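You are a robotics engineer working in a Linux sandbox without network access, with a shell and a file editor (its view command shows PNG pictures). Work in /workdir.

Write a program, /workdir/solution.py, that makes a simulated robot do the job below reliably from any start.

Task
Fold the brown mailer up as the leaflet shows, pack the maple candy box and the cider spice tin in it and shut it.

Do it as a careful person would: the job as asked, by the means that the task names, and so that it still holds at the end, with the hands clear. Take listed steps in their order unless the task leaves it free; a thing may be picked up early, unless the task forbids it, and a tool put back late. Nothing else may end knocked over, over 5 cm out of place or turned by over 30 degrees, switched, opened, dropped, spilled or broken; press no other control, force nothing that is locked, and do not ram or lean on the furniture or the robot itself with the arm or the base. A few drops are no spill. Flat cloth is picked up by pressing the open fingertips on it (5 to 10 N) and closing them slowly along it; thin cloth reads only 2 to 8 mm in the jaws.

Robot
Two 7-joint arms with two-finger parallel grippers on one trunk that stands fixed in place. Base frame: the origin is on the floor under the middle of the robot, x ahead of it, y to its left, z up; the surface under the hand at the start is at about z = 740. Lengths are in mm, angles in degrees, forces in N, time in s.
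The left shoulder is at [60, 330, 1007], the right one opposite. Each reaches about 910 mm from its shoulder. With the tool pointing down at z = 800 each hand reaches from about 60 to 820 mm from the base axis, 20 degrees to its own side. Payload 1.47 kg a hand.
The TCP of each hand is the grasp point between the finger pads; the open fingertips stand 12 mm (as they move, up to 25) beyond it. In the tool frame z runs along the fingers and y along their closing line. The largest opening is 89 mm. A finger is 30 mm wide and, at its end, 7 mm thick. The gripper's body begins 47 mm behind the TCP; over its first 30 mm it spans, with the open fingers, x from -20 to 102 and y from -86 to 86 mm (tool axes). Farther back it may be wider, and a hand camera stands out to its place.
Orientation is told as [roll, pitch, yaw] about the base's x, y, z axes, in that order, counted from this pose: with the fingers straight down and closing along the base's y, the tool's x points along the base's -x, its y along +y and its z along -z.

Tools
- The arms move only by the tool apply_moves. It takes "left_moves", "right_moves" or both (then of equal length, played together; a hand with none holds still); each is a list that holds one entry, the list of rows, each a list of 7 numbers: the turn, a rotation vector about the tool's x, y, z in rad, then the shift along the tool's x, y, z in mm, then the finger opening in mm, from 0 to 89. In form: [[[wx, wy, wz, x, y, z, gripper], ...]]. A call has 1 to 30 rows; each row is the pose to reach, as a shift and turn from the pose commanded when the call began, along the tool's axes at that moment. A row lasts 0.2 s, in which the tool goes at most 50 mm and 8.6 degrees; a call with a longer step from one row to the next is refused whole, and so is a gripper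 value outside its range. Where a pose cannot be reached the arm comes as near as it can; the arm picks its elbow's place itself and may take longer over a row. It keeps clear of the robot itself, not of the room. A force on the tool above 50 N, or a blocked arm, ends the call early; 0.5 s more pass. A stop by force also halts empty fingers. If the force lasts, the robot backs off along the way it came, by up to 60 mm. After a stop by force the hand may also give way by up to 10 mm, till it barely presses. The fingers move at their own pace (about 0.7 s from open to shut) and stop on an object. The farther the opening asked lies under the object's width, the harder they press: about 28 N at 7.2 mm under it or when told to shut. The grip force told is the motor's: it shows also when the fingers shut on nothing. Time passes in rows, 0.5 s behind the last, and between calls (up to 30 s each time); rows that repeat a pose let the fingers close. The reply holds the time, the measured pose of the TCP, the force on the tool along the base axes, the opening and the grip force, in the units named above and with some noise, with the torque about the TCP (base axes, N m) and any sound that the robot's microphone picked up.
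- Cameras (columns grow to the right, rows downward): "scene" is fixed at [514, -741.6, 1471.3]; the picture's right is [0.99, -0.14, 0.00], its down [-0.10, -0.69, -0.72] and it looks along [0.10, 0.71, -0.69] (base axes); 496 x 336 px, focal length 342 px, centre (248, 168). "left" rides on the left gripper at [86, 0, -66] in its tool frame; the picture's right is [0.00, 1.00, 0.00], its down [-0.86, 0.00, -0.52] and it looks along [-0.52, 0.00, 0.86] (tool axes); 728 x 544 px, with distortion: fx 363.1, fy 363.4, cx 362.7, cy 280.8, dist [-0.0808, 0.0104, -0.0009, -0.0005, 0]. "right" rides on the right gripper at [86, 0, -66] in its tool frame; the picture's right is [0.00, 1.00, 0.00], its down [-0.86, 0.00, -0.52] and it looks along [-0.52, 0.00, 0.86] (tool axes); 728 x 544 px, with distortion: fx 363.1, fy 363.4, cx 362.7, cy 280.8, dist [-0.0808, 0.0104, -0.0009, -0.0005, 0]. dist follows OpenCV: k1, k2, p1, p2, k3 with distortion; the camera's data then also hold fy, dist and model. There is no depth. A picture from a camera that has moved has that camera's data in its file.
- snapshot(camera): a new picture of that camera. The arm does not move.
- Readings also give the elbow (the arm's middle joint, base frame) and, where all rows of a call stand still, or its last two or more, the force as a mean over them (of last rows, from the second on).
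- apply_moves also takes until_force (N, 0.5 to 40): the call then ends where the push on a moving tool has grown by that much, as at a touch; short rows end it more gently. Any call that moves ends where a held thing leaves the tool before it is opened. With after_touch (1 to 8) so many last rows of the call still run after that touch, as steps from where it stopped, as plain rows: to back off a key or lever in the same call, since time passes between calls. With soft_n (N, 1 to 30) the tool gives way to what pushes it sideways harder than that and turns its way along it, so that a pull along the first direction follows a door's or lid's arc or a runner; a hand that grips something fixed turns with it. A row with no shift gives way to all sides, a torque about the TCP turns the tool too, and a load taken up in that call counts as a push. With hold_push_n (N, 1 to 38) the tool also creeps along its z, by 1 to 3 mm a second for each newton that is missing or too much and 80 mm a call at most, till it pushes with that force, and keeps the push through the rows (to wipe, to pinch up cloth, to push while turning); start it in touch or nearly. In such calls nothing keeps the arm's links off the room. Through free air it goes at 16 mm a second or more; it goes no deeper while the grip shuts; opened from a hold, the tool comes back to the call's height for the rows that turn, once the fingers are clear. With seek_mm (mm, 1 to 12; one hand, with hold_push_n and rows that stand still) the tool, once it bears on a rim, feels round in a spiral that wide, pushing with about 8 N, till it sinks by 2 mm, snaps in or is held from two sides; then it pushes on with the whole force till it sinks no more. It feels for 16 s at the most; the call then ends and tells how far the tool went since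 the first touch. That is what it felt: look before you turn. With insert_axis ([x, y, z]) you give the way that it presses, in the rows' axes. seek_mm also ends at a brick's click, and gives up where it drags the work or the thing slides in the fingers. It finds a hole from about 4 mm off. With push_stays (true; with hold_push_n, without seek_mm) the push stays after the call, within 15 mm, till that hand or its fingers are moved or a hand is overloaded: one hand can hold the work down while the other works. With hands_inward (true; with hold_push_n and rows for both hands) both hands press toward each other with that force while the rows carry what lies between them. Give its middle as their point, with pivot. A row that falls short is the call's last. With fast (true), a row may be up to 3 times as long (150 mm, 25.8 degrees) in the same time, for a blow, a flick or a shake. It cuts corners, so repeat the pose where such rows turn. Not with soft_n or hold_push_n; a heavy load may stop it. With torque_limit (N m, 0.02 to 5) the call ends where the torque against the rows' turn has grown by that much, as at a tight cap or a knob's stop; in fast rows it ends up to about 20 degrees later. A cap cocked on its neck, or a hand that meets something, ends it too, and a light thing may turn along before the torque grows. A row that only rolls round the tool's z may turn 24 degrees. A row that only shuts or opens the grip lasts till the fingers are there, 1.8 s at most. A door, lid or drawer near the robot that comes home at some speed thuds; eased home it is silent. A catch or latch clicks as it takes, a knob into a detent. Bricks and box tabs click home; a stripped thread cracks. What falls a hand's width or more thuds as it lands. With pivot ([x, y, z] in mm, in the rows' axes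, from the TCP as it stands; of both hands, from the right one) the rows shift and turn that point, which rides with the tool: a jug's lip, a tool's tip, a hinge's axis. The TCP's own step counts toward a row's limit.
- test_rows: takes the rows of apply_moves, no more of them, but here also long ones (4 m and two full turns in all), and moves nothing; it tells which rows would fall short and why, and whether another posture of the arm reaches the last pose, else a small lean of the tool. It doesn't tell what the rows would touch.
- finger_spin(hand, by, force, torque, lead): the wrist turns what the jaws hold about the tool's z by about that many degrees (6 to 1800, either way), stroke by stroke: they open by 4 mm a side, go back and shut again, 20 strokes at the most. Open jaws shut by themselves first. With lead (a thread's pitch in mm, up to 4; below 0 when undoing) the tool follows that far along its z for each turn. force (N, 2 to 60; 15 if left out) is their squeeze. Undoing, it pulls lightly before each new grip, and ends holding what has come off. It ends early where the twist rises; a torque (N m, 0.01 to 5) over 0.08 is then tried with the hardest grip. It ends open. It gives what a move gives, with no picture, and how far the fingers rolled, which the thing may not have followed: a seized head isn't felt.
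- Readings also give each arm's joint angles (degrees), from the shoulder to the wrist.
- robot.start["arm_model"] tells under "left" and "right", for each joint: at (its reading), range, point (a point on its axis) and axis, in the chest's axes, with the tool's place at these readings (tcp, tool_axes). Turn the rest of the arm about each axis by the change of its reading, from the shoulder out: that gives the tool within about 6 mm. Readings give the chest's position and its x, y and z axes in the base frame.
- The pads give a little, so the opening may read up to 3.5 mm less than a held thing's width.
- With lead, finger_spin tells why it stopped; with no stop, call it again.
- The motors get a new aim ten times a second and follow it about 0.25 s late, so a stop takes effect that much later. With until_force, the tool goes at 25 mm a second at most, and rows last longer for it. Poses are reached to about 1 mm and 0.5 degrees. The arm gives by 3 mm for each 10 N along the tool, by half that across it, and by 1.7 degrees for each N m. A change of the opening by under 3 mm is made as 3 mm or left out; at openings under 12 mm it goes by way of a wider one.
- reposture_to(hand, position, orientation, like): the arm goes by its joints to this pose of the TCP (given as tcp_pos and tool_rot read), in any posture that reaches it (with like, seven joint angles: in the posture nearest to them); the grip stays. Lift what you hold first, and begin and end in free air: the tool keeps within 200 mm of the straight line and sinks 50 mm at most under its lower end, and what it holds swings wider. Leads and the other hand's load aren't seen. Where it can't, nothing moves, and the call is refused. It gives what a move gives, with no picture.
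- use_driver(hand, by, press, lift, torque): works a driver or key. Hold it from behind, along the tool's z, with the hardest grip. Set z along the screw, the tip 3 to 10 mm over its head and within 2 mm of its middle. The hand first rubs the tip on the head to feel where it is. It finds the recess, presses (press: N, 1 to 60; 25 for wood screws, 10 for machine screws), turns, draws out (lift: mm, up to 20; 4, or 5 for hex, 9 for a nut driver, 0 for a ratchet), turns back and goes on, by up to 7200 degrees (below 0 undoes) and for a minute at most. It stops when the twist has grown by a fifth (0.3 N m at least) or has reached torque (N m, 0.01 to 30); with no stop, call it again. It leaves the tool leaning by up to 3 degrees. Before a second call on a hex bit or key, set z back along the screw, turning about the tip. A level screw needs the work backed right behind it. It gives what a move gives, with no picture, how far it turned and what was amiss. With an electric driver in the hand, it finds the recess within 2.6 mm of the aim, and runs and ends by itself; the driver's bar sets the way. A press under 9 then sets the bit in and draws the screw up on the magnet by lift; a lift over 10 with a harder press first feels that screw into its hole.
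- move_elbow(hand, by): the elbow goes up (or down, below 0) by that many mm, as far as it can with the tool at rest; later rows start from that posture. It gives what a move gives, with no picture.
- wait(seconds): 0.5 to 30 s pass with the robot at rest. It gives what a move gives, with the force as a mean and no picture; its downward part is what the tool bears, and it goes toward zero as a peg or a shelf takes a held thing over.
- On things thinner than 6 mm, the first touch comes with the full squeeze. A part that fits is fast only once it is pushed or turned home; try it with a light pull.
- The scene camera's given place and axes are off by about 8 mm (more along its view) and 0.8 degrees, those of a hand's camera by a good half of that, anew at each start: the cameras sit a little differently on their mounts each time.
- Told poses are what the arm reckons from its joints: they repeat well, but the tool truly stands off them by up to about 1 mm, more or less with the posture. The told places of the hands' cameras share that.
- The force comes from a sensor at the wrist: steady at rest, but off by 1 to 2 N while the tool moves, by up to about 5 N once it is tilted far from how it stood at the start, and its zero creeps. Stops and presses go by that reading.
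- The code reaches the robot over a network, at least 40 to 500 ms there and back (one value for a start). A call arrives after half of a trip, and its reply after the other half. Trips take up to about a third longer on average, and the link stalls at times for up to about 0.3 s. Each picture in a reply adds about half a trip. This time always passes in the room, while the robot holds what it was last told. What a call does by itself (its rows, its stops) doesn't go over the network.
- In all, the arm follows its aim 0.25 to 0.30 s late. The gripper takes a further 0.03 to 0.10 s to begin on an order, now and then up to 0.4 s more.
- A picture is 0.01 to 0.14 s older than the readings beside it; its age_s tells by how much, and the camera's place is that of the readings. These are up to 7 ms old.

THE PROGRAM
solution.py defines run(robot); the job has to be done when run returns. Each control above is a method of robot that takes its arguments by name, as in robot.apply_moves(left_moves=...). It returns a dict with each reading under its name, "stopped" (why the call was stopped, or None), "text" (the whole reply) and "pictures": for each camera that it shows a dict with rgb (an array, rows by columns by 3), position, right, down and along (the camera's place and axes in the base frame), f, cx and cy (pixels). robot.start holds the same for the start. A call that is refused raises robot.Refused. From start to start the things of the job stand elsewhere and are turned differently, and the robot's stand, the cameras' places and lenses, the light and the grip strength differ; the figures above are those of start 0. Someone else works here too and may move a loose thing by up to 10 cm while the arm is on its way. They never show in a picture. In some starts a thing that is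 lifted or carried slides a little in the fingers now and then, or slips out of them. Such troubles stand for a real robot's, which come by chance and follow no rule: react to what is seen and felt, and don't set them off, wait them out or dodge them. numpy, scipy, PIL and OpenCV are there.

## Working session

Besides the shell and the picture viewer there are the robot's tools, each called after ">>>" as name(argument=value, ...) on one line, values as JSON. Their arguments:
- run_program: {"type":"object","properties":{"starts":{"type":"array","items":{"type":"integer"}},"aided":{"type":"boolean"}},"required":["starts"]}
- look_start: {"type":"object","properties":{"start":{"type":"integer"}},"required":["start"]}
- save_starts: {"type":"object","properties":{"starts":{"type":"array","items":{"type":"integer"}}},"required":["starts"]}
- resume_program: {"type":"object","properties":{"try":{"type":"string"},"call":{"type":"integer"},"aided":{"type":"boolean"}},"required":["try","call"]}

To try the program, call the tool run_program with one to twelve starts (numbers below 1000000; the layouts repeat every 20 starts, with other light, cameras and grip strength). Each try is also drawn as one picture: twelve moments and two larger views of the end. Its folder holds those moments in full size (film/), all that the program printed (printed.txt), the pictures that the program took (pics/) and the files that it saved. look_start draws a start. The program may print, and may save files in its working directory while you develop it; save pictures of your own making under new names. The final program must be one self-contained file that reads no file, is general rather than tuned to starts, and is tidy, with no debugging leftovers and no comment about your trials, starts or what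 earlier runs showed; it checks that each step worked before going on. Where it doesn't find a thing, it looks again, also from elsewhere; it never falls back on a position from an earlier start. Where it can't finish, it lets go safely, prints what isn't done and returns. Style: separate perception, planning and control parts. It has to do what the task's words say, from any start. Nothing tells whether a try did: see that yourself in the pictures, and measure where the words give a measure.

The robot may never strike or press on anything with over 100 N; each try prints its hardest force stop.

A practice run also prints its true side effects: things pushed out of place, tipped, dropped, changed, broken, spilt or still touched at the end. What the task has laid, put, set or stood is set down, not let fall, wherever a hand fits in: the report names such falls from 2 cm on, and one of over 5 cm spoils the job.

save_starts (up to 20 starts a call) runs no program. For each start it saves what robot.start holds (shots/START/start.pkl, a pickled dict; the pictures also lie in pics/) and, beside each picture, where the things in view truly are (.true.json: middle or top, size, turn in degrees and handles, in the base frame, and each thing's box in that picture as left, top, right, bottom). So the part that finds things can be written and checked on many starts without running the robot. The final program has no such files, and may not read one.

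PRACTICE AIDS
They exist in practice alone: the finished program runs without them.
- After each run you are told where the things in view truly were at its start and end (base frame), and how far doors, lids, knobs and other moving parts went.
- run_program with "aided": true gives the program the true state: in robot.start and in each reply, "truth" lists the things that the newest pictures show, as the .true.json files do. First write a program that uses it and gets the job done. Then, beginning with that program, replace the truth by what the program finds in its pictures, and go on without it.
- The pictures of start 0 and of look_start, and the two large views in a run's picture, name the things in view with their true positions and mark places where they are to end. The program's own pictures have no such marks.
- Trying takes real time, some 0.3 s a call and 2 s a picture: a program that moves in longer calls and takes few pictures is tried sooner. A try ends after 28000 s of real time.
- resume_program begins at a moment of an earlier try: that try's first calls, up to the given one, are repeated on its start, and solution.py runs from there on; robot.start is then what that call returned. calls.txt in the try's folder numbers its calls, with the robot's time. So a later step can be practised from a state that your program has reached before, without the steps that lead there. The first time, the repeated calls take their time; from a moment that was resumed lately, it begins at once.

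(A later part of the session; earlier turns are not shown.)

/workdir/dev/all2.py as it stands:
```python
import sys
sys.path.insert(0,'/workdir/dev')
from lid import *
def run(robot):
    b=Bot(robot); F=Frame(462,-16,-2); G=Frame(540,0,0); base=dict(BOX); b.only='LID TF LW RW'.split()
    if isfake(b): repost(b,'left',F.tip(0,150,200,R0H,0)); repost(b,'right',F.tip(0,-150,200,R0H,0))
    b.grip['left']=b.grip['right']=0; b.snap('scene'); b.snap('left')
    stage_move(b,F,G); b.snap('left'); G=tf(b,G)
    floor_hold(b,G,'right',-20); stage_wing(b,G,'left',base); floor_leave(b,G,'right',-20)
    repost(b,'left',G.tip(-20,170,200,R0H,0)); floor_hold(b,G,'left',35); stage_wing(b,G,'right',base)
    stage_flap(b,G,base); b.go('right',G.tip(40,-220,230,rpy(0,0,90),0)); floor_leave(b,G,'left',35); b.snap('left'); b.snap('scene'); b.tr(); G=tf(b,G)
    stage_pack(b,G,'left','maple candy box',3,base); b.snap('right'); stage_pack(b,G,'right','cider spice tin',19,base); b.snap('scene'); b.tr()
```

```bash
cd /workdir; cat dev/stages.py
```

```text
from lib import *
EDGE=440
def stage_slide(b,F0,F1,su=(1,1)):
    H=(('left',1),('right',-1)); Rs={h:rpy(0,0,s*90) for h,s in H}
    def at(F,k,out,w,sp=40):
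        h,s=H[k]; return F.tip(su[k]*(55.5+7+out),s*(145+15+1+out),w,Rs[h],0,sp)
    for k,(h,s) in enumerate(H): repost(b,h,at(F0,k,12,170))
    b.go2([at(F0,0,12,10)],[at(F0,1,12,10)])
    w=[]
    for k,(h,s) in enumerate(H):
        b.go(h,at(F0,k,12,-6,5),until_force=4); w.append(F0.where(b,h)[2]); rep(b,F0,h,'table')
    w=[x-1.5 for x in w]
    n=int(max(np.linalg.norm(F1.C-F0.C)/12,abs(F1.yaw-F0.yaw)/3))+1
    Fs=[Frame(*(F0.C+(F1.C-F0.C)*i/n)[:2],F0.yaw+(F1.yaw-F0.yaw)*i/n) for i in range(n+1)]
    b.go2(*[[at(F0,k,12,w[k])]+[at(F,k,0,w[k],20) for F in Fs] for k in (0,1)]); rep2(b,F1,'slid')
    b.go2(*[[at(F1,k,6,w[k]),at(F1,k,6,120)] for k in (0,1)])
def aim(yaw,slope,x=(0,0,1)):
    """tool pointing along azimuth yaw (0=+u, 90=+v), slope degrees below level"""
    return tool((cd(yaw)*cd(slope),sd(yaw)*cd(slope),-sd(slope)),x)
TIP=np.array([(x,y,z) for x in(-15,15) for y,z in((-7,0),(7,0),(-12,-6),(12,-6))],float)
def against(F,c,n,R,sp=None):
    """closed finger whose extreme tip corner along n stands at c (box frame)"""
    Q=TIP@R.T; k=(Q@n).max(); Q=Q[Q@n>k-1.5].mean(0)
    return F.tip(*(V(*c)-Q),R,0,sp)
def back_pusher(F,phi,rho,yaw,slope,v=-70,sp=None):
    n=V(-sd(phi),0,cd(phi)); c=V(54+rho*cd(phi),v,1.5+rho*sd(phi))-1.5*n
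    a=max(phi,90); return against(F,c,n,aim(yaw,slope,(sd(a),0,-cd(a))),sp)
RH=rot(Y,-42)@rpy(0,0,0)
def lean_holder(F,u,w,v=25,sp=40): return F.tip(u+15*cd(42),v,w+15*sd(42),RH,89,sp)
def stage_back(b,F):
    ue=F.inv(V(EDGE,F.C[1],740))[0]; print('edge u',ue)
    p=back_pusher(F,15,190,90,25,-170)
    repost(b,'right',(p[0]+[-60,-30,150],p[1]))
    repost(b,'left',lean_holder(F,-100,130))
    b.go2([lean_holder(F,-100,90),lean_holder(F,-100,8)],[(p[0]+[0,0,60],None,0),p])
    dz=(100+ue)*math.tan(math.radians(14))
    b.go('left',lean_holder(F,-100,3,sp=5),lean_holder(F,-98,3-dz,sp=3)); b.tr('seesaw'); b.snap('right')
    b.go('right',back_pusher(F,15,190,90,25,-66,30)); rep2(b,F,'under')
def stage_back2(b,F):
    b.go('left',lean_holder(F,-100,5,sp=5),lean_holder(F,-100,30),lean_holder(F,-16,30),lean_holder(F,-16,6,sp=10),lean_holder(F,-16,2,sp=3))
    holdv(b,'left',25); rep2(b,F,'hold'); b.tr()
    for seg in ([(22,190,91,22),(30,190,93,18),(40,190,95,15),(50,190,97,15),(60,190,100,15),(70,190,103,15),(80,190,106,15),(88,190,108,15)],[(88,120,108,17),(90,70,108,20),(92,46,108,23),(105,46,106,24),(120,46,106,27),(130,46,106,30)],[(141,46,106,32)]):
        b.go('right',*[back_pusher(F,*a,sp=25) for a in seg]); rep2(b,F,seg[-1]); b.tr()
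        chk(b,F,dict(BW=seg[-1][0],LID=min(0,118-seg[-1][0])),seg[-1][0])
    b.take(b.r.wait(seconds=10)); b.tr()
    b.go('right',*[back_pusher(F,a,r,108,s) for a,r,s in ((120,48,27),(100,50,22),(80,54,21),(60,64,21))],back_pusher(F,55,75,108,21,-170)); b.tr('free')
SG={'left':1,'right':-1}; OT={'left':'right','right':'left'}
def holder(F,h,u,v,w,g,sp=40): return F.tip(u,v,w,rpy(0,0,0),g,sp)
def put_holder(b,F,h,u,v,g,N=25):
    b.go(h,holder(F,h,u,v,80,g),holder(F,h,u,v,8,g),holder(F,h,u,v,2,g,3)); holdv(b,h,N)
RF=rot(Y,-35)@rpy(0,0,0)
def front_pusher(F,phi,rho=46,v=55,sp=20):
    n=V(sd(phi),0,cd(phi)); return against(F,V(-54-rho*cd(phi),v,1.5+rho*sd(phi))-1.5*n,n,RF,sp)
def stage_front(b,F):
    release(b,'left'); b.go('left',lean_holder(F,-60,60),against(F,(-125,55,30),Z,RF))
    p=back_pusher(F,55,75,108,17,-170); b.go('right',(p[0]+[0,-20,110],None,None))
    repost(b,'right',holder(F,'right',0,-120,170,80))
    b.go('right',holder(F,'right',20,-40,100,80)); put_holder(b,F,'right',20,-40,80); chk(b,F,dict(BW=79,LID=-9),'hold')
    b.go('left',against(F,(-122,55,-22),Z,RF),against(F,(-100,55,-22),Z,RF))
    for seg in ((0,15,30,45,60,75,90,105,120,130),(141,)):
        b.go('left',*[front_pusher(F,a) for a in seg]); rep2(b,F,seg[-1]); b.tr(); chk(b,F,dict(BW=79,LID=-9,FW=seg[-1]),seg[-1])
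    b.take(b.r.wait(seconds=10)); b.tr()
    b.go('left',*[front_pusher(F,a,48) for a in (120,100,80,60)]); b.tr('free')
import model
def ear_pusher(F,h,back,phi,e,r=36,hh=36,out=0,sp=20):
    s=SG[h]; k=('L' if s>0 else 'R')+('BE' if back else 'FE'); R,t=model.poses({'BW':phi,'FW':phi,k:e})[k]
    c=R@V((54+hh)*(1 if back else -1),s*(95+r),-out)+t
    RE=aim(-s*90,27,(1,0,0)); n=R[:,2]*[1,1,0]; Q=TIP@RE.T; k=(Q@n).max(); Q=Q[Q@n>k-1.5].mean(0); Q[2]=0
    return F.tip(*(c-Q),RE,0,sp)
def stage_ears(b,F,h,emax=158,T=6):
    s=SG[h]; c='L' if s>0 else 'R'; RE=aim(-s*90,27,(1,0,0))
    for back in (1,0):
        phi=A(b,'BW' if back else 'FW') if not isfake(b) else 79
        k=c+('BE' if back else 'FE'); base=dict(BW=79,FW=79,LID=-9); base.update({} if back else {c+'BE':90})
        p=ear_pusher(F,h,back,phi,0,out=12); side=F.R@V(0,s,0)
        if back: repost(b,h,(p[0]+side*70+[0,0,130],p[1]))
        else: b.go(h,(p[0]+side*60+[0,0,10],p[1],0))
        b.go(h,(p[0]+side*45+[0,0,10],p[1],0),p); chk(b,F,base,k+'0')
        for seg in ((0,20,40,60,80,100,120,140),(emax,)):
            b.go(h,*[ear_pusher(F,h,back,phi,e) for e in seg]); rep2(b,F,seg[-1]); b.tr(); chk(b,F,{**base,k:seg[-1]},seg[-1])
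        b.take(b.r.wait(seconds=T))
        b.go(h,*[ear_pusher(F,h,back,phi,e,r) for e,r in ((140,40),(120,42),(100,42),(80,42),(60,50))],F.tip(0,s*175,45,RE,0)); b.tr('free')

def side_point(th,al,rho=42):
    d=lambda a:V(cd(a),sd(a)); a=th+2*al
    P=V(98,1.5)+59*d(th)+7*d(th+al)+rho*d(a); n=V(-sd(a),cd(a)); return P-1.5*n,n
def side_R(s,roll,pitch): return tool((math.tan(math.radians(pitch)),-s*math.tan(math.radians(roll)),-1),(1,0,0))
def side_pusher(F,h,th,al,u,roll,pitch,g=0,rho=42,sp=20):
    """inner finger of the hand against the inner wall's outer face"""
    s=SG[h]; (cs,cw),(ns,nw)=side_point(th,al,rho); R=side_R(s,roll,pitch); n=V(0,s*ns,nw)
    T=np.array([(x,s*(g/2+y),z) for x in(-15,15) for y,z in((0,0),(7,0),(12,-6))],float)@R.T
    k=(T@n).max(); Q=T[T@n>k-1.0].mean(0)
    return F.tip(*(V(u,s*cs,cw)-Q),R,g,sp)
def side_ang(c,th,al): return {c+'O':th,c+'T':al,c+'I':al}
def stage_side(b,F,h,base):
    s=SG[h]; c='L' if s>0 else 'R'
    ue=F.inv(V(EDGE,F.p(0,s*215,0)[1],740))[0]; u0=ue-19; R=side_R(s,36,0)
    p=against(F,(u0,s*232,-15),Z,R)
    b.go(h,(p[0]+[0,0,70],p[1],0),p,against(F,(u0,s*211,-15),Z,R))
    for seg in ([(0,0,u0,36,0),(12,3,u0,36,0),(24,5,u0+10,36,5),(36,6,-25,36,10),(48,6,-12,35,15),(60,6,0,30,20)],[(75,6,0,22,22),(84,6,0,15,22),(90,6,0,10,22)],[(90,15,0,5,22),(90,25,0,0,22),(90,35,0,0,22),(90,45,0,0,22)]):
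        b.go(h,*[side_pusher(F,h,*a) for a in seg]); rep2(b,F,seg[-1]); b.tr(); chk(b,F,{**base,**side_ang(c,*seg[-1][:2])},seg[-1])
    b.snap(h)
def stage_side2(b,F,h,base):
    s=SG[h]; c='L' if s>0 else 'R'
    for al,sb in ((45,107),(52,106),(60,104),(68,102),(75,101),(82,100.5),(87,100),(90,100)):
        g=sb-side_point(90,al)[0][0]
        b.go(h,side_pusher(F,h,90,al,0,0,22,g,sp=8),(None,None,None)); rep2(b,F,(al,round(g))); b.tr(); chk(b,F,{**base,**side_ang(c,90,al)},al)
def swap(b,F,h,u,v,g):
    o=OT[h]; s=SG[h]; release(b,o)
    b.go2(*[[(b.cmd[k][0]+[0,0,110],None,None)]+([holder(F,k,-20,-s*230,150,0)] if k==o else []) for k in ('left','right')])
    repost(b,h,holder(F,h,0,s*120,170,g)); b.go(h,holder(F,h,u,v,100,g)); put_holder(b,F,h,u,v,g)

def wall_pusher(F,back,phi,v,rho=44,sp=25):
    s=1 if back else -1; n=V(-s*sd(phi),0,cd(phi)); c=V(s*(54+rho*cd(phi)),v,1.5+rho*sd(phi))-1.5*n
    return against(F,c,n,aim(-90-s*16,32,(1,0,0)),sp)
def stage_raise(b,F):
    base=dict(BW=70,FW=70,LFE=88,LBE=88)
    for back in (1,0):
        b.go('left',wall_pusher(F,back,55,160),wall_pusher(F,back,55,78)); chk(b,F,base,'in')
        b.go('left',*[wall_pusher(F,back,a,76,sp=12) for a in (70,82,91)]); rep2(b,F,'raise'); b.tr(); chk(b,F,{**base,'BW' if back else 'FW':92},'up')
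        b.go('left',*[wall_pusher(F,back,a,76,sp=10) for a in (82,70,55)],wall_pusher(F,back,55,165)); b.tr('free')
def stage_pinch(b,F):
    R=rpy(0,-4,0); base=dict(BW=76,FW=78,LFE=88,LBE=88)
    p=b.cmd['left'][0]; b.go('left',(p+[0,30,110],None,None))
    repost(b,'left',F.tip(0,150,170,R,0))
    b.go('left',F.tip(0,98,80,R,40),F.tip(1,98,23,R,40,20)); chk(b,F,base,'over'); b.snap('left')
    b.go('left',F.tip(1,95,23,R,0),(None,None,None),(None,None,None),(None,None,None)); rep(b,F,'left','pinched'); b.tr()
    b.go('left',F.tip(0,95,3,R,0,4)); rep(b,F,'left','down'); b.tr()
    holdv(b,'left',20); rep2(b,F,'hold'); b.tr(); chk(b,F,{**base,'BW':90,'FW':90},'held'); b.snap('left')
def stage_ears2(b,F,h,phi,base,emax=158):
    s=SG[h]; c='L' if s>0 else 'R'; RE=aim(-s*90,27,(1,0,0)); base=dict(base)
    for back in (1,0):
        k=c+('BE' if back else 'FE')
        p=ear_pusher(F,h,back,phi,0,out=12); side=F.R@V(0,s,0)
        if back: repost(b,h,(p[0]+side*70+[0,0,130],p[1]))
        else: b.go(h,(p[0]+side*60+[0,0,10],p[1],0))
        b.go(h,(p[0]+side*45+[0,0,10],p[1],0),p); chk(b,F,base,k+'0')
        b.go(h,*[ear_pusher(F,h,back,phi,e) for e in (0,20,40,60,80,100,120,140,emax,emax,emax,emax)]); rep2(b,F,k); b.tr(); chk(b,F,{**base,k:emax},emax)
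        b.go(h,*[ear_pusher(F,h,back,phi,e,r) for e,r in ((140,40),(120,42),(100,42),(80,42),(60,50))],F.tip(0,s*175,45,RE,0)); b.tr('free'); base[k]=85
def side_R(s,lean,yaw,pitch=0): return rot(X,-s*lean)@rot(Y,-pitch)@rpy(0,0,s*yaw)
def side_pusher(F,h,th,al,u,lean,yaw,g=0,rho=42,sp=20):
    """inner finger of the hand against the inner wall's outer face"""
    s=SG[h]; (cs,cw),(ns,nw)=side_point(th,al,rho); R=side_R(s,lean,yaw,4+lean/40*5); n=V(0,s*ns,nw)
    T=np.array([(x,-s*g/2+y,z) for x in(-15,15) for y,z in (((0,0),(-7*s,0),(-12*s,-6)) if g else ((7,0),(-7,0),(12,-6),(-12,-6)))],float)@R.T
    k=(T@n).max(); Q=T[T@n>k-1.0].mean(0); Q[0]=0
    return F.tip(*(V(u,s*cs,cw)-Q),R,g,sp)
def stage_side(b,F,h,base):
    s=SG[h]; c='L' if s>0 else 'R'
    ue=F.inv(V(EDGE,F.p(0,s*215,0)[1],740))[0]; u0=ue-14; R=side_R(s,40,90,9); print('ue',ue)
    p=against(F,(u0,s*234,-8),Z,R)
    b.go(h,(b.cmd[h][0]+[0,0,110],None,None)); repost(b,h,(p[0]+[0,0,150],p[1]))
    b.go(h,(p[0]+[0,0,70],p[1],0),p,against(F,(u0,s*208,-8),Z,R)); rep(b,F,h,'under')
    for seg in ([(0,0,u0,40,90),(12,3,u0,40,90),(24,5,u0+12,40,90),(36,6,-22,40,90),(48,6,-12,38,90),(60,6,-8,32,90)],[(75,6,-8,22,90),(84,6,-8,14,90),(88,6,-8,8,90)],[(88,6,-8,5,60),(88,6,-8,3,30),(88,6,-8,0,0)],[(90,15,-6,0,0),(90,25,-6,0,0),(90,35,-6,0,0),(90,45,-6,0,0)]):
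        b.go(h,*[side_pusher(F,h,*a) for a in seg]); rep2(b,F,seg[-1]); b.tr(); chk(b,F,{**base,**side_ang(c,*seg[-1][:2])},seg[-1])
def stage_side2(b,F,h,base):
    s=SG[h]; c='L' if s>0 else 'R'
    for al,sb in ((45,107),(52,106),(60,104),(68,102),(75,101),(82,100.5),(87,100),(90,100)):
        g=sb-side_point(90,al)[0][0]
        b.go(h,side_pusher(F,h,90,al,-4,0,0,g,sp=8),(None,None,None)); rep(b,F,h,(al,round(g))); b.tr(); chk(b,F,{**base,**side_ang(c,90,al)},al)
    b.go(h,(None,None,0),(None,None,None),(None,None,None)); rep(b,F,h,'shut'); b.tr()
def stage_right(b,F):
    base=dict(BW=90,FW=90,LFE=90,LBE=90)
    release(b,'right'); b.go('right',(b.cmd['right'][0]+[0,0,110],None,None),holder(F,'right',-20,-230,150,0))
    stage_ears2(b,F,'right',90,base); base.update(RFE=90,RBE=90)
    stage_side(b,F,'right',base); stage_side2(b,F,'right',base)

def stage_raise(b,F,h='right'):
    s=SG[h]; R=rpy(0,0,0); base=dict(BW=66,FW=70,LFE=88,LBE=88,RFE=88,RBE=88); v=s*62
    b.go(h,(b.cmd[h][0]+[0,0,110],None,None)); repost(b,h,F.tip(-20,s*190,260,R,0))
    b.go(h,F.tip(185,s*120,260,R,0),F.tip(185,v,230,R,0),F.tip(185,v,172,R,0)); chk(b,F,base,'behind')
    b.go(h,F.tip(72,v,185,R,0,20)); rep2(b,F,'raise'); b.tr(); chk(b,F,{**base,'BW':86},'pushed')
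    b.go(h,F.tip(135,v,185,R,0,15),F.tip(135,v,240,R,0),F.tip(-40,v-s*0,240,R,0),F.tip(-105,v,130,R,0),F.tip(-105,v,42,R,0)); b.tr('free'); chk(b,F,{**base,'BW':75},'front')
    b.go(h,F.tip(-70,v,42,R,0,10)); rep2(b,F,'raise'); b.tr()
    b.go(h,F.tip(-95,v,42,R,0,8),F.tip(-95,v,100,R,0)); b.tr('free')
def stage_side(b,F,h,base):
    s=SG[h]; c='L' if s>0 else 'R'
    ue=F.inv(V(EDGE,F.p(0,s*215,0)[1],740))[0]; u0=ue-15; R=side_R(s,40,99,9); print('ue',ue)
    p=against(F,(u0,s*234,-8),Z,R)
    b.go(h,F.tip(-30,s*170,130,rpy(0,0,s*45),0)); repost(b,h,(p[0]+[0,0,130],p[1]))
    b.go(h,(p[0]+[0,0,70],p[1],0),p,against(F,(u0,s*208,-8),Z,R)); rep(b,F,h,'under')
    for seg in ([(0,0,u0,40,99),(12,3,u0,40,99),(24,5,u0+8,40,95),(36,6,-28,40,90),(48,6,-18,38,90),(60,6,-12,32,90)],[(75,6,-10,22,90),(84,6,-10,14,85),(88,6,-10,8,70),(88,6,-10,5,50),(88,6,-10,3,25),(88,6,-10,0,0)],[(90,15,-6,0,0),(90,25,-6,0,0),(90,35,-6,0,0),(90,45,-6,0,0)]):
        b.go(h,*[side_pusher(F,h,*a) for a in seg]); rep2(b,F,seg[-1]); b.tr(); chk(b,F,{**base,**side_ang(c,*seg[-1][:2])},seg[-1])
ROLL=((45,107),(52,106),(60,104),(68,102),(75,101),(82,100.5),(87,100),(90,100))
def stage_roll(b,F,h,base,steps):
    s=SG[h]; c='L' if s>0 else 'R'
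    for al,sb in steps:
        g=sb-side_point(90,al)[0][0]
        b.go(h,side_pusher(F,h,90,al,-4,0,0,g,sp=8),(None,None,None)); rep(b,F,h,(al,round(g))); b.tr(); chk(b,F,{**base,**side_ang(c,90,al)},al)
def stage_pinch(b,F):
    R=rpy(0,-4,0); release(b,'left')
    b.go('left',F.tip(0,64,72,R,0),F.tip(1,96,72,R,40),F.tip(1,96,18,R,40,20)); b.snap('left'); rep2(b,F,'over'); b.tr()
    b.go('left',F.tip(1,95,18,R,0),(None,None,None),(None,None,None),(None,None,None)); rep(b,F,'left','pinched'); b.tr()
    b.go('left',F.tip(0,95,2,R,0,4)); rep(b,F,'left','down'); b.tr()
    holdv(b,'left',25); rep2(b,F,'hold'); b.tr(); b.snap('left')
def stage_right(b,F):
    base=dict(BW=75,FW=79,LFE=90,LBE=90,RFE=90,RBE=90)
    stage_raise(b,F); stage_side(b,F,'right',base); stage_roll(b,F,'right',base,ROLL[:2])
    stage_pinch(b,F); base.update(BW=90,FW=90); b.snap('right')
    stage_roll(b,F,'right',base,ROLL[2:])
    b.go('right',(None,None,0),(None,None,None),(None,None,None)); rep(b,F,'right','shut'); b.tr()

ROLL=((45,116),(52,116),(60,114),(62,104),(68,102),(75,101),(79,100.5),(82,100.5),(85,100),(87,100),(90,100))
def stage_up(b,F,h,base,pinch=True):
    s=SG[h]; c='L' if s>0 else 'R'
    if pinch:
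        b.go(h,*[side_pusher(F,h,*a) for a in [(75,6,-10,25,90),(84,6,-10,20,90),(90,6,-10,16,90)]],*[(None,None,None)]*8); b.tr('crease')
        b.go(h,*[side_pusher(F,h,*a) for a in [(75,4,-8,22,90),(60,2,-6,28,90),(42,0,-4,32,90)]]); b.tr('rest')
        stage_pinch(b,F); base.update(BW=90,FW=90)
    for seg in ([(60,4,-4,28,90),(75,6,-4,22,90),(84,6,-6,14,85),(88,6,-8,8,70),(88,6,-8,5,50),(88,6,-8,3,25),(88,6,-8,0,0)],[(89,15,-6,0,0),(89,25,-6,0,0),(89,35,-6,0,0),(89,45,-6,0,0)]):
        b.go(h,*[side_pusher(F,h,*a) for a in seg]); rep2(b,F,seg[-1]); b.tr(); chk(b,F,{**base,**side_ang(c,*seg[-1][:2])},seg[-1])
    stage_roll(b,F,h,base,ROLL)
    b.go(h,(None,None,0),(None,None,None),(None,None,None)); rep(b,F,h,'shut'); b.tr()

def stage_roll2(b,F,h,base):
    s=SG[h]; c='L' if s>0 else 'R'; R=side_R(s,0,0,4); P=[]
    for al,rho,sb in ((45,42,116),(52,42,116),(60,42,114),(62,43,104),(68,47,102),(74,51,101)):
        P.append(side_pusher(F,h,90,al,-4,0,0,sb-side_point(90,al,rho)[0][0],rho,sp=6))
    b.go(h,*P[:3]); rep(b,F,h,'straddle'); b.tr()
    b.go(h,*P[3:]); rep(b,F,h,'steep'); b.tr()
    W=lambda g,z,sp=2: F.tip(-4,s*(99.7-g/2),z,R,g,sp)
    b.go(h,W(32,9),W(22,9),W(16,9),W(9,9),(None,None,0),(None,None,None),(None,None,None),(None,None,None)); rep(b,F,h,'shut'); b.tr()
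    b.go(h,(None,None,26),(None,None,None)); sync(b,h); b.tr('open')
def stage_seat(b,F,h):
    s=SG[h]; R=side_R(s,0,0,4)
    b.go(h,F.tip(-4,s*95,75,R,26),F.tip(-4,s*95,75,R,0),(None,None,None))
    b.go(h,F.tip(-4,s*95,62,R,0,3)); holdv(b,h,22); rep(b,F,h,'seat'); b.tr(); release(b,h); b.tr('free')
def stage_lift(b,F,h,base):
    s=SG[h]; c='L' if s>0 else 'R'
    ue=F.inv(V(EDGE,F.p(0,s*215,0)[1],740))[0]; u0=ue-15; R=side_R(s,40,99,9); print('ue',ue)
    p=against(F,(u0,s*234,-8),Z,R)
    b.go(h,F.tip(-30,s*170,130,rpy(0,0,s*45),0)); repost(b,h,(p[0]+[0,0,130],p[1]))
    b.go(h,(p[0]+[0,0,70],p[1],0),p,against(F,(u0,s*208,-8),Z,R)); rep(b,F,h,'under')
    seg=[(0,0,u0,40,99),(12,3,u0,40,99),(24,5,u0+8,40,95),(36,6,-28,40,90),(48,6,-18,38,90),(60,6,-12,32,90)]
    b.go(h,*[side_pusher(F,h,*a) for a in seg]); rep2(b,F,seg[-1]); b.tr()
def stage_over(b,F,h,base):
    for seg in ([(60,4,-8,28,90),(75,6,-6,22,90),(84,6,-6,14,85),(88,6,-8,8,70),(88,6,-8,5,50),(88,6,-8,3,25),(88,6,-8,0,0)],[(89,15,-6,0,0),(89,25,-6,0,0),(89,35,-6,0,0),(89,45,-6,0,0)]):
        b.go(h,*[side_pusher(F,h,*a) for a in seg]); rep2(b,F,seg[-1]); b.tr()
```

```bash
cd /workdir; cp dev/all2.py solution.py; cat dev/model.py; cat dev/fake.py; cat dev/vis.py; cat dev/sheet.py; cat dev/kin.py
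```

```text
from lib import *
import cv2
def _m(P,s): return [(u,v*s) for u,v in P]
PAN={'FL':(None,None,None,[(-54,-98),(54,-98),(54,98),(-54,98)]),
 'FW':('FL',(-54,0),(0,1),[(-54,-95),(-113,-95),(-113,95),(-54,95)]),
 'BW':('FL',(54,0),(0,-1),[(54,-95),(113,-95),(113,95),(54,95)]),
 'LID':('BW',(113,0),(0,-1),[(113,-87.5),(217,-87.5),(217,87.5),(113,87.5)]),
 'TF':('LID',(217,0),(0,-1),[(217,-82.5),(252,-82.5),(264,-76),(270,-63),(270,63),(264,76),(252,82.5),(217,82.5)])}
for c,s in (('L',1),('R',-1)):
    ear=[(57,95),(57,145),(95,145),(110,119),(111,95)]
    PAN[c+'FE']=('FW',(0,95*s),(s,0),_m([(-u,v) for u,v in ear],s))
    PAN[c+'BE']=('BW',(0,95*s),(s,0),_m(ear,s))
    PAN[c+'O']=('FL',(0,98*s),(s,0),_m([(-55.5,98),(55.5,98),(55.5,157),(-55.5,157)],s))
    PAN[c+'T']=(c+'O',(0,157*s),(s,0),_m([(-53,157),(53,157),(53,164),(-53,164)],s))
    PAN[c+'I']=(c+'T',(0,164*s),(s,0),_m([(-51.5,164),(51.5,164),(48.3,221.5),(-48.3,221.5)],s))
    PAN[c+'W']=('LID',(0,87.5*s),(s,0),_m([(115,87.5),(130,112),(152,131),(197,130),(211,88)],s))
def poses(ang):
    T={}
    for k,(par,h,ax,_) in PAN.items():
        if par is None: T[k]=(np.eye(3),np.zeros(3)); continue
        r=rot((*ax,0),ang.get(k,0)); hp=V(*h,1.5); R,t=T[par]
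        T[k]=(R@r,t+R@(hp-r@hp))
    return T
def polys(ang):
    T=poses(ang); return {k:np.array([(u,v,1.5) for u,v in PAN[k][3]])@T[k][0].T+T[k][1] for k in PAN}
def dist(P,ang):
    """P in box frame -> {panel:(distance, index)}"""
    T=poses(ang); out={}
    for k in PAN:
        Q=(P-T[k][1])@T[k][0]; poly=np.array(PAN[k][3],float)
        e=np.roll(poly,-1,0)-poly; sg=np.sign((poly[:,0]*np.roll(poly[:,1],-1)-poly[:,1]*np.roll(poly[:,0],-1)).sum())
        n=np.stack([e[:,1],-e[:,0]],1)*sg; n/=np.linalg.norm(n,axis=1)[:,None]
        d2=np.maximum(0,(Q[:,:2]@n.T-(poly*n).sum(1)).max(1)); d=np.hypot(d2,Q[:,2]-1.5)-1.5
        out[k]=(d.min(),d.argmin())
    return out
def draw(ang,clouds,views=((0,2),(1,2),(1,0)),sc=1.1,size=420):
    ims=[]
    for a,b in views:
        im=np.full((size,size,3),255,np.uint8); c=V(20,0,100)
        px=lambda P:np.stack([size/2+(P[:,a]-c[a])*sc*(-1 if a==1 else 1),size/2-(P[:,b]-c[b])*sc],1).round().astype(np.int32)
        for P,col in zip(clouds,((255,150,150),(150,200,150))):
            for x,y in px(P): cv2.circle(im,(int(x),int(y)),1,col,-1)
        for k,P in polys(ang).items(): cv2.polylines(im,[px(P)],True,(0,60,160),1)
        ims.append(im)
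    return np.hstack(ims)
"""dry-run robot: IK along the rows, joint ranges, hand-hand / table clearance"""
import sys,pickle,json,importlib.util
sys.path.insert(0,'/workdir/dev')
from lib import *
from kin import Arm
import model,cv2
from scipy.spatial import cKDTree
def boxpts(x,y,z,s=9):
    g=np.meshgrid(*[np.linspace(a,b,max(2,int((b-a)/s)+1)) for a,b in (x,y,z)],indexing='ij')
    P=np.stack([a.ravel() for a in g],1); lo=P.min(0); hi=P.max(0)
    return P[((P==lo)|(P==hi)).any(1)]
_c={}
def hand_pts(g):
    g=int(round(g/4)*4)
    if g in _c: return _c[g]
    L=reach_of(g); parts={}
    for s in (-1,1):
        m=V(1,s,1)
        parts['pad%d'%s]=boxpts((-15,15),(g/2,g/2+7),(L-41,L),5)*m
        parts['bar%d'%s]=boxpts((-9,9),(g/2+7,g/2+12),(L-41,L-6),5)*m
        parts['knuckle%d'%s]=np.vstack([boxpts((-16,16),(g/2+4,g/2+18),(L-52,L-41)),boxpts((-12,12),(g/2+10,g/2+26),(L-60,L-48)),boxpts((-12,12),(g/2+18,g/2+34),(L-68,L-55)),boxpts((-8,8),(g/2+20,g/2+40),(L-90,L-66))])*m
    parts['body']=np.vstack([boxpts((-21,21),(-40,40),(-80,-48)),boxpts((-30,30),(-42,42),(-150,-80))]); parts['box']=boxpts((-57,-30),(-20,20),(-130,-88))
    parts['cam']=boxpts((68,104),(-16,16),(-92,-56)); parts['stalk']=np.linspace((86,0,-80),(35,0,-150),10)
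    a=np.linspace(0,2*np.pi,24); parts['wrist']=np.array([(42*np.cos(t),42*np.sin(t),z) for t in a for z in range(-290,-149,14)])
    N=np.concatenate([[k]*len(v) for k,v in parts.items()]); _c[g]=(np.vstack(list(parts.values())),N); return _c[g]
class Fake:
    class Refused(Exception): pass
    def __init__(s,i,edge=440,verbose=True):
        d=pickle.load(open(f'/workdir/shots/{i}/start.pkl','rb')); s.edge=edge; s.verbose=verbose
        T={}
        for c in ['scene','left','right']:
            for t in json.load(open(f'/workdir/shots/{i}/pics/000_{c}.true.json'))['things']: T[t['name']]=t
        s.truth=list(T.values()); d['truth']=s.truth; s.start=d; s.t=0; s.n=0; s.fake=True
        s.arm={h:Arm(d,h) for h in ('left','right')}; s.q={h:s.arm[h].q0.copy() for h in s.arm}
        s.pose={h:s.arm[h].fk(s.q[h])[:2] for h in s.arm}; s.g={h:89 for h in s.arm}; s.tag=''; s.floor=743
    def reply(s,stopped=None):
        r={'t':s.t,'stopped':stopped,'text':'t: 0','pictures':{},'truth':s.truth}
        for h in s.arm:
            p,R=s.pose[h]; r.update({h+'_tcp_pos':np.round(p,1).tolist(),h+'_tool_rot':np.round(to_rpy(R),2).tolist(),h+'_force':[0,0,0],h+'_ft_torque':[0,0,0],h+'_gripper_width':s.g[h],h+'_grip_force':0,h+'_joint angles':np.round(s.q[h]).tolist()})
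        return r
    def cloud(s,h):
        P,N=hand_pts(s.g[h]); p,R=s.pose[h]; return p+P@R.T,N
    def apply_moves(s,left_moves=None,right_moves=None,until_force=None,**kw):
        mv={h:m[0] for h,m in (('left',left_moves),('right',right_moves)) if m}; p0=dict(s.pose); s.n+=1
        n=len(next(iter(mv.values()))); stopped=None; worst={h:(999,0,0,(999,'')) for h in mv}; gap=(999,'')
        assert n<=30
        for i in range(n):
            for h,m in mv.items():
                r=np.array(m[i]); p,R=p0[h]; p=p+R@r[3:6]; R=R@Rot.from_rotvec(r[:3]).as_matrix()
                assert np.linalg.norm(p-s.pose[h][0])<=50.01 and (ang(R,s.pose[h][1])<=8.6 or (ang(R,s.pose[h][1])<24 and R[:,2]@s.pose[h][1][:,2]>0.99999)),(s.n,i)
                s.pose[h]=(p,R); s.g[h]=r[6]; a=s.arm[h]
                q,ep,er=a.ik(p,R,s.q[h],margin=1); s.q[h]=q
                mg=np.minimum(q-a.lim[:,0],a.lim[:,1]-q); P,N=s.cloud(h)
                k=(P[:,0]>s.edge); low=(P[k,2].min()-740,N[k][P[k,2].argmin()]) if k.any() else (999,'')
                w=worst[h]; worst[h]=((mg.min(),mg.argmin()+1) if mg.min()<w[0] else w[:2])+(max(w[2],ep+er),min(w[3],low))
                if until_force and P[:,2].min()<=s.floor and i>0: stopped='touch'
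            (P,N),(Q,M)=s.cloud('left'),s.cloud('right'); dd,j=cKDTree(P).query(Q,distance_upper_bound=120); k=dd.argmin()
            if dd[k]<gap[0]: gap=(dd[k],N[j[k]]+'/'+M[k])
            s.t+=0.2
            if stopped: break
        s.t+=0.75
        if s.verbose: print(f'    #{s.n} t={s.t:.0f} n={n}',*[f"{h[0]}: J{w[1]}m{w[0]:.0f}{' MISS%.0f'%w[2] if w[2]>1 else ''} low{w[3][0]:.0f}{w[3][1]} q{s.q[h].round().astype(int).tolist()}".replace(', ',',') for h,w in worst.items()],f'gap{gap[0]:.0f}{gap[1]}' if gap[0]<70 else '')
        return s.reply(stopped)
    def check(s,F,ang,tag='',lim=6,pic=False):
        o=[];C=[]
        for h in s.arm:
            P,N=s.cloud(h); P=(P-F.C)@F.R; C.append(P)
            for k,(d,i) in model.dist(P,ang).items():
                if d<lim: o.append(f'{h[0]}.{N[i]}/{k}:{d:.0f}')
        print('      chk',tag,*o)
        if pic:
            s.ims=getattr(s,'ims',[])+[model.draw(ang,C)]; cv2.imwrite('/workdir/pics/a.png',np.vstack(s.ims))
    def reposture_to(s,hand,position,orientation,like=None):
        a=s.arm[hand]; p=V(*position); R=rpy(*orientation); q0=s.q[hand]
        q,ep,er=a.ik(p,R,like if like is not None else q0,it=100); s.q[hand]=q; s.pose[hand]=(p,R); s.n+=1; s.t+=3
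        if s.verbose: print(f'    #{s.n} repost {hand} {q.round().astype(int).tolist()} err {ep:.0f}')
        return s.reply()
    def wait(s,seconds): s.t+=seconds+.2; return s.reply()
    def snapshot(s,camera): return {'pictures':{camera:s.start['pictures'][camera]},'text':''}
if __name__=='__main__':
    sp=importlib.util.spec_from_file_location('sol',sys.argv[3] if len(sys.argv)>3 else '/workdir/solution.py'); m=importlib.util.module_from_spec(sp); sp.loader.exec_module(m)
    m.run(Fake(int(sys.argv[1]),float(sys.argv[2]) if len(sys.argv)>2 else 440))
import numpy as np, json, cv2
def load(path):
    c=json.load(open(path.replace('.png','.json')))
    c={k:(np.array(v,float) if isinstance(v,list) else v) for k,v in c.items()}
    c['rgb']=cv2.imread(path)[:,:,::-1].copy(); return c
def project(c,P):
    d=np.asarray(P,float)-c['position']
    z=d@c['along']; x=d@c['right']/z; y=d@c['down']/z
    if 'dist' in c:
        k1,k2,p1,p2,k3=c['dist']; r2=x*x+y*y; k=1+k1*r2+k2*r2*r2+k3*r2**3
        x,y=x*k+2*p1*x*y+p2*(r2+2*x*x), y*k+p1*(r2+2*y*y)+2*p2*x*y
    return np.stack([c['cx']+c['f']*x, c['cy']+c.get('fy',c['f'])*y],-1)
def ray(c,px):
    px=np.asarray(px,float).reshape(-1,1,2)
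    K=np.array([[c['f'],0,c['cx']],[0,c.get('fy',c['f']),c['cy']],[0,0,1]])
    n=cv2.undistortPointsIter(px,K,np.array(c.get('dist',np.zeros(5))),None,None,(3,50,1e-9)).reshape(-1,2)
    return n[:,:1]*c['right']+n[:,1:]*c['down']+c['along']
def ortho(c,O,eu,ev,ur,vr,s):
    u=np.arange(ur[0],ur[1],1/s); v=np.arange(vr[0],vr[1],1/s)
    P=O+u[:,None,None]*eu+v[None,:,None]*ev
    q=project(c,P).astype(np.float32)
    return cv2.remap(c['rgb'],q[...,0],q[...,1],cv2.INTER_CUBIC)
import sys,glob,os
from PIL import Image, ImageDraw
# usage: sheet.py [run|last] cols scale [filter...]  
run=sys.argv[1]
if run=='last': run=sorted(glob.glob('/workdir/runs/*'))[-1]
else: run=glob.glob('/workdir/runs/'+run+'*')[0]
cols=int(sys.argv[2]); sc=float(sys.argv[3])
fs=[f for f in sorted(glob.glob(run+'/pics/*.png')) if not os.path.basename(f).startswith('000_')]
if len(sys.argv)>4:
    a=sys.argv[4]
    if ':' in a:
        i,j=a.split(':'); fs=fs[int(i) if i else None:int(j) if j else None]
    else: fs=[f for f in fs if any(k in os.path.basename(f) for k in sys.argv[4:])]
w,h=int(728*sc),int(544*sc)
W=Image.new('RGB',(w*cols,h*((len(fs)+cols-1)//cols)))
for k,f in enumerate(fs):
    im=Image.open(f).convert('RGB')
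    if 'scene' in f: im=im.resize((w,int(w*336/496)),Image.LANCZOS)
    else: im=im.resize((w,h),Image.LANCZOS)
    ImageDraw.Draw(im).text((4,4),os.path.basename(f)[:-4],fill=(255,255,0))
    W.paste(im,(w*(k%cols),h*(k//cols)))
W.save('/workdir/pics/a.png'); print(run,len(fs),W.size)
import numpy as np, math
from scipy.spatial.transform import Rotation as Rot
def _rod(a,t):
    K=np.array([[0,-a[2],a[1]],[a[2],0,-a[0]],[-a[1],a[0],0]]); return np.eye(3)+math.sin(t)*K+(1-math.cos(t))*K@K
class Arm:
    def __init__(s,start,h):
        m=start['arm_model'][h]; c=np.array(start['chest position'])
        s.q0=np.array(m['at']); s.lim=np.array(m['range']); s.pt=np.array(m['point'])+c
        s.ax=np.array(m['axis']); s.ax/=np.linalg.norm(s.ax,axis=1)[:,None]
        s.tcp=np.array(m['tcp'])+c; s.R=Rot.from_matrix(np.array(m['tool_axes']).T).as_matrix()
    def fk(s,q):
        R=np.eye(3); t=np.zeros(3); P=[];A=[]
        for i in range(7):
            P.append(R@s.pt[i]+t); A.append(R@s.ax[i])
            r=_rod(s.ax[i],math.radians(q[i]-s.q0[i])); t=t+R@(s.pt[i]-r@s.pt[i]); R=R@r
        return R@s.tcp+t,R@s.R,np.array(P),np.array(A)
    def ik(s,p,R,q,it=60,qref=None,margin=3):
        q=np.array(q,float)
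        for k in range(it):
            pp,RR,P,A=s.fk(q)
            e=np.r_[(p-pp)/300,Rot.from_matrix(R@RR.T).as_rotvec()]
            if np.linalg.norm(e)<1e-4 and (qref is None or k>15): break
            J=np.vstack([np.cross(A,pp-P).T/300,A.T])
            Ji=J.T@np.linalg.inv(J@J.T+1e-3*np.eye(6))
            d=Ji@e
            if qref is not None and k<it-15: d+=(np.eye(7)-Ji@J)@np.radians(qref-q)*0.3
            m=np.abs(d).max()
            if m>0.3: d*=0.3/m
            q=np.clip(q+np.degrees(d),s.lim[:,0]+margin,s.lim[:,1]-margin)
        pp,RR,P,A=s.fk(q)
        return q,np.linalg.norm(p-pp),math.degrees(np.linalg.norm(Rot.from_matrix(R@RR.T).as_rotvec()))
```

>>> resume_program(try="029_start0", call=145, aided=true)

```text
start 0: the program ran to its end; ended at 422 s after 52 calls; force stops 0; side effects: none; picture: runs/030_start0/film.png
truly, at the start (base frame, mm): brown mailer middle [600.0, -109.0, 741.0], turned -91.0 degrees; maple candy box middle [568.0, 284.0, 748.0], turned -34.0 degrees; brown mailer inside top [604.0, -109.0, 743.0], turned -91.0 degrees; cider spice tin middle [582.0, -384.0, 748.0], turned -41.0 degrees; brown mailer right front ear middle [516.0, -226.0, 741.0], turned to -0.0 degrees (shut 90.0, open 0.0); brown mailer right inner wall middle [597.0, -302.0, 741.0], turned to 0.0 degrees (shut 90.0, open 0.0); brown mailer right wall top middle [597.0, -270.0, 741.0], turned to 0.0 degrees (shut 90.0, open 0.0); brown mailer right outer wall middle [598.0, -237.0, 741.0], turned to -0.0 degrees (shut 90.0, open 0.0); brown mailer front wall middle [517.0, -108.0, 741.0], turned to 0.0 degrees (shut 90.0, open 0.0); brown mailer right back ear middle [680.0, -229.0, 741.0], turned to 0.0 degrees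 (shut 90.0, open 0.0); brown mailer back wall middle [684.0, -111.0, 741.0], turned to -0.0 degrees (shut 90.0, open 0.0); brown mailer left front ear middle [520.0, 11.0, 741.0], turned to -0.0 degrees (shut 90.0, open 0.0); brown mailer right lid wing middle [764.0, -221.0, 741.0], turned to 0.0 degrees (shut 90.0, open 0.0); brown mailer left inner wall middle [604.0, 84.0, 741.0], turned to 0.0 degrees (shut 90.0, open 0.0); brown mailer left wall top middle [603.0, 52.0, 741.0], turned to 0.0 degrees (shut 90.0, open 0.0); brown mailer left outer wall middle [603.0, 19.0, 741.0], turned to -0.0 degrees (shut 90.0, open 0.0)
truly, at the end (base frame, mm): brown mailer middle [540.0, -4.0, 741.0], turned -94.0 degrees; maple candy box middle [537.0, 2.0, 751.0], turned -91.0 degrees; brown mailer inside top [544.0, -4.0, 743.0], turned -94.0 degrees; cider spice tin middle [581.0, -357.0, 748.0], turned -39.0 degrees; brown mailer right lid wing middle [620.0, -94.0, 848.0], turned to 96.0 degrees (shut 90.0, open 0.0); brown mailer right wall top middle [534.0, -99.0, 800.0], turned to 92.7 degrees (shut 90.0, open 0.0); brown mailer left wall top middle [546.0, 91.0, 801.0], turned to 83.7 degrees (shut 90.0, open 0.0); brown mailer left lid wing middle [631.0, 77.0, 848.0], turned to 91.3 degrees (shut 90.0, open 0.0); brown mailer right outer wall middle [534.0, -103.0, 771.0], turned to 89.5 degrees (shut 90.0, open 0.0); brown mailer right inner wall middle [534.0, -95.0, 771.0], turned to 86.6 degrees (shut 90.0, open 0.0); brown mailer left outer wall middle [547.0, 94.0, 771.0], turned to 89.6 degrees (shut 90.0, open 0.0); brown mailer right back ear middle [564.0, -101.0, 770.0], turned to 89.5 degrees (shut 90.0, open 0.0); brown mailer left front ear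 middle [516.0, 93.0, 769.0], turned to 89.5 degrees (shut 90.0, open 0.0); brown mailer left inner wall middle [546.0, 87.0, 772.0], turned to 95.6 degrees (shut 90.0, open 0.0); brown mailer left back ear middle [577.0, 89.0, 770.0], turned to 89.5 degrees (shut 90.0, open 0.0); brown mailer tuck flap middle [676.0, -13.0, 886.0], turned to 64.4 degrees (shut 90.0, open 0.0)
truly, parts that move: brown mailer right front ear turns from 90 (shut) to 0 (open) degrees: -0 at the start, -0 to 89.6 on the way, 89.5 at the end; brown mailer right inner wall turns from 90 (shut) to 0 (open) degrees: 0 at the start, 0 to 102.1 on the way, 86.6 at the end; brown mailer right wall top turns from 90 (shut) to 0 (open) degrees: 0 at the start, 0 to 92.9 on the way, 92.7 at the end; brown mailer right outer wall turns from 90 (shut) to 0 (open) degrees: -0 at the start, -0 to 90 on the way, 89.5 at the end; brown mailer front wall turns from 90 (shut) to 0 (open) degrees: 0 at the start, 0 to 91.3 on the way, 90.4 at the end; brown mailer right back ear turns from 90 (shut) to 0 (open) degrees: 0 at the start, 0 to 89.5 on the way, 89.5 at the end; brown mailer back wall turns from 90 (shut) to 0 (open) degrees: -0 at the start, -0 to 91.3 on the way, 89.7 at the end; brown mailer left front ear turns from 90 (shut) to 0 (open) degrees: -0 at the start, -0 to 90.1 on the way, 89.5 at the end
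frame [539.3   1. ] 0.0
[10] 95 l[ 50.9  92.3 111.6] F[ 1.4  2.6 -0.8] r[ -2.5 -19.4   4.6] F[ 2.1  0.2 22.9] [539.0, 1.0, 741.0] -90.0 0
[10]  LW=90
[11] pinch l tip [ 48.8  57.3 113.2] F [ 0.2  1.8 -0.3] w 14.0
[11]  LW=163
[11]  LW=163
[12] free LID=-1
[20] 95 l[-3.9 34.5  5. ] F[ 2.2 -1.1 22.3] r[ 51.5 -93.7 112. ] F[ 0.7 -3.1 -0.7] [538.0, 1.0, 741.0] -91.0 0
[20]  LW=89 RW=89
[21] pinch r tip [ 48.4 -58.3 112.4] F [-0.9 -0.8  0.1] w 14.4
[21]  LID=-2 RW=162
[21]  LID=-2 RW=162
[22] free LID=-1 LW=89 RW=96
[24] flap r tip [ 54.4 -45.2 178.6] F [-0.1  0.7  0.9] w 3.2
[25] back l[-3.9 34.6  5. ] F[ 2.  -0.8 22.8] r[154.8 -46.3  66.3] F[ 0.1 -2.1  3.1] [538.0, 1.0, 741.0] -91.0 0
[25]  LID=-92 RW=96 TF=111
[26] free LID=-56 LW=89 TF=64
[31]  LID=-55 LW=89 RW=96 TF=64
frame [536.7   2. ] -1.0
maple candy box [568. 284. 748.] [110.0, 55.0, 16.0] -34.0 146.0
[33] grip l tip [0.1 0.4 4.6] F [0.5 0.2 0.1] w 54.0
[35] down l tip [ 0.8  0.3 14.5] F [ 0.6 -0.2 -0.9] w 54.0
[537.0, 2.0, 751.0] -91.0
cider spice tin [ 582. -384.  748.] [85.0, 52.0, 16.0] -41.0 -41.0
[42] grip r tip [1.4 0.5 7.4] F [1.  1.  4.5] w 46.0
[44] down r tip [ 0.9  0.3 25. ] F [0.  0.  0.2] w 44.0
[581.0, -357.0, 748.0] -39.0
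[49]  LW=91 RW=96
```

View /workdir/runs/030_start0/film.png

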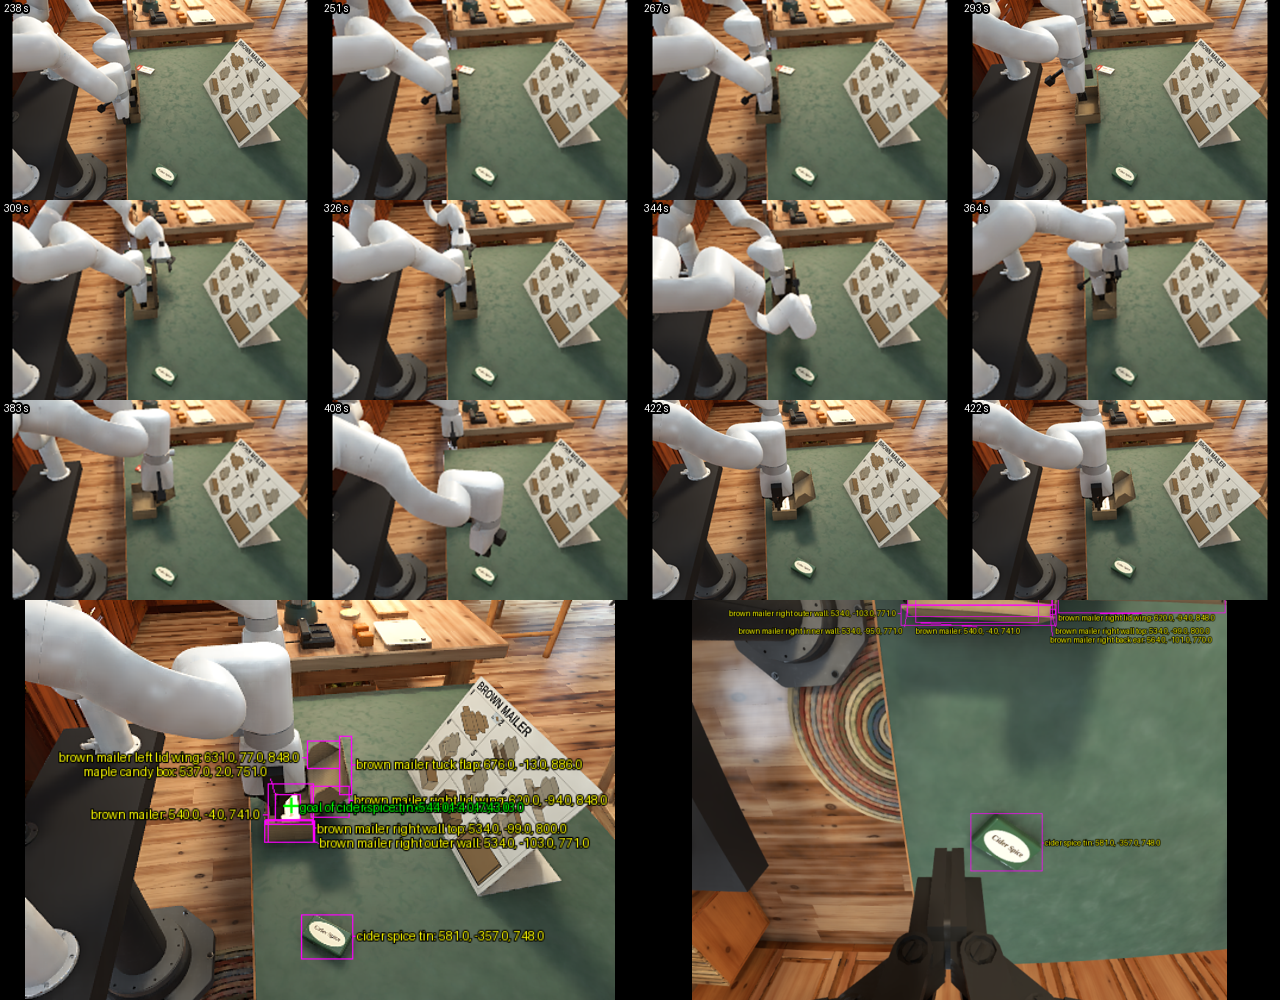

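```bash
cd /workdir; python3 dev/sheet.py last 3 0.6; cat runs/030_start0/calls.txt | tail -55 | cut -c1-110
```

```text
/workdir/runs/030_start0 9 (1308, 978)
143 289.5 s apply_moves
144 291.1 s apply_moves
145 293.1 s apply_moves
146 293.2 s snapshot
147 293.4 s snapshot
148 297.3 s apply_moves
149 301.1 s apply_moves
150 301.2 s snapshot
151 304.1 s apply_moves
152 305.5 s apply_moves
153 307.9 s reposture_to
154 309.5 s apply_moves
155 311.5 s apply_moves
156 313.5 s apply_moves
157 321.1 s wait
158 324.3 s apply_moves
159 325.9 s apply_moves
160 328.4 s apply_moves
161 331.5 s reposture_to
162 334.1 s apply_moves
163 335.6 s apply_moves
164 337.9 s reposture_to
165 339.5 s apply_moves
166 341.6 s apply_moves
167 343.6 s apply_moves
168 351.2 s wait
169 354.4 s apply_moves
170 361.1 s reposture_to
171 363.7 s apply_moves
172 367.9 s apply_moves
173 374.5 s wait
174 377.9 s apply_moves
175 379.6 s apply_moves
176 381.2 s apply_moves
177 383.4 s apply_moves
178 383.5 s snapshot
179 383.6 s snapshot
180 387.2 s reposture_to
181 390.7 s apply_moves
182 394.3 s apply_moves
183 396.5 s apply_moves
184 398.0 s apply_moves
185 399.8 s apply_moves
186 399.9 s snapshot
187 401.8 s apply_moves
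188 401.9 s snapshot
189 407.6 s reposture_to
190 411.1 s apply_moves
191 415.4 s apply_moves
192 417.3 s apply_moves
193 418.7 s apply_moves
194 420.3 s apply_moves
195 420.4 s snapshot
196 422.3 s apply_moves
197 422.4 s snapshot
```

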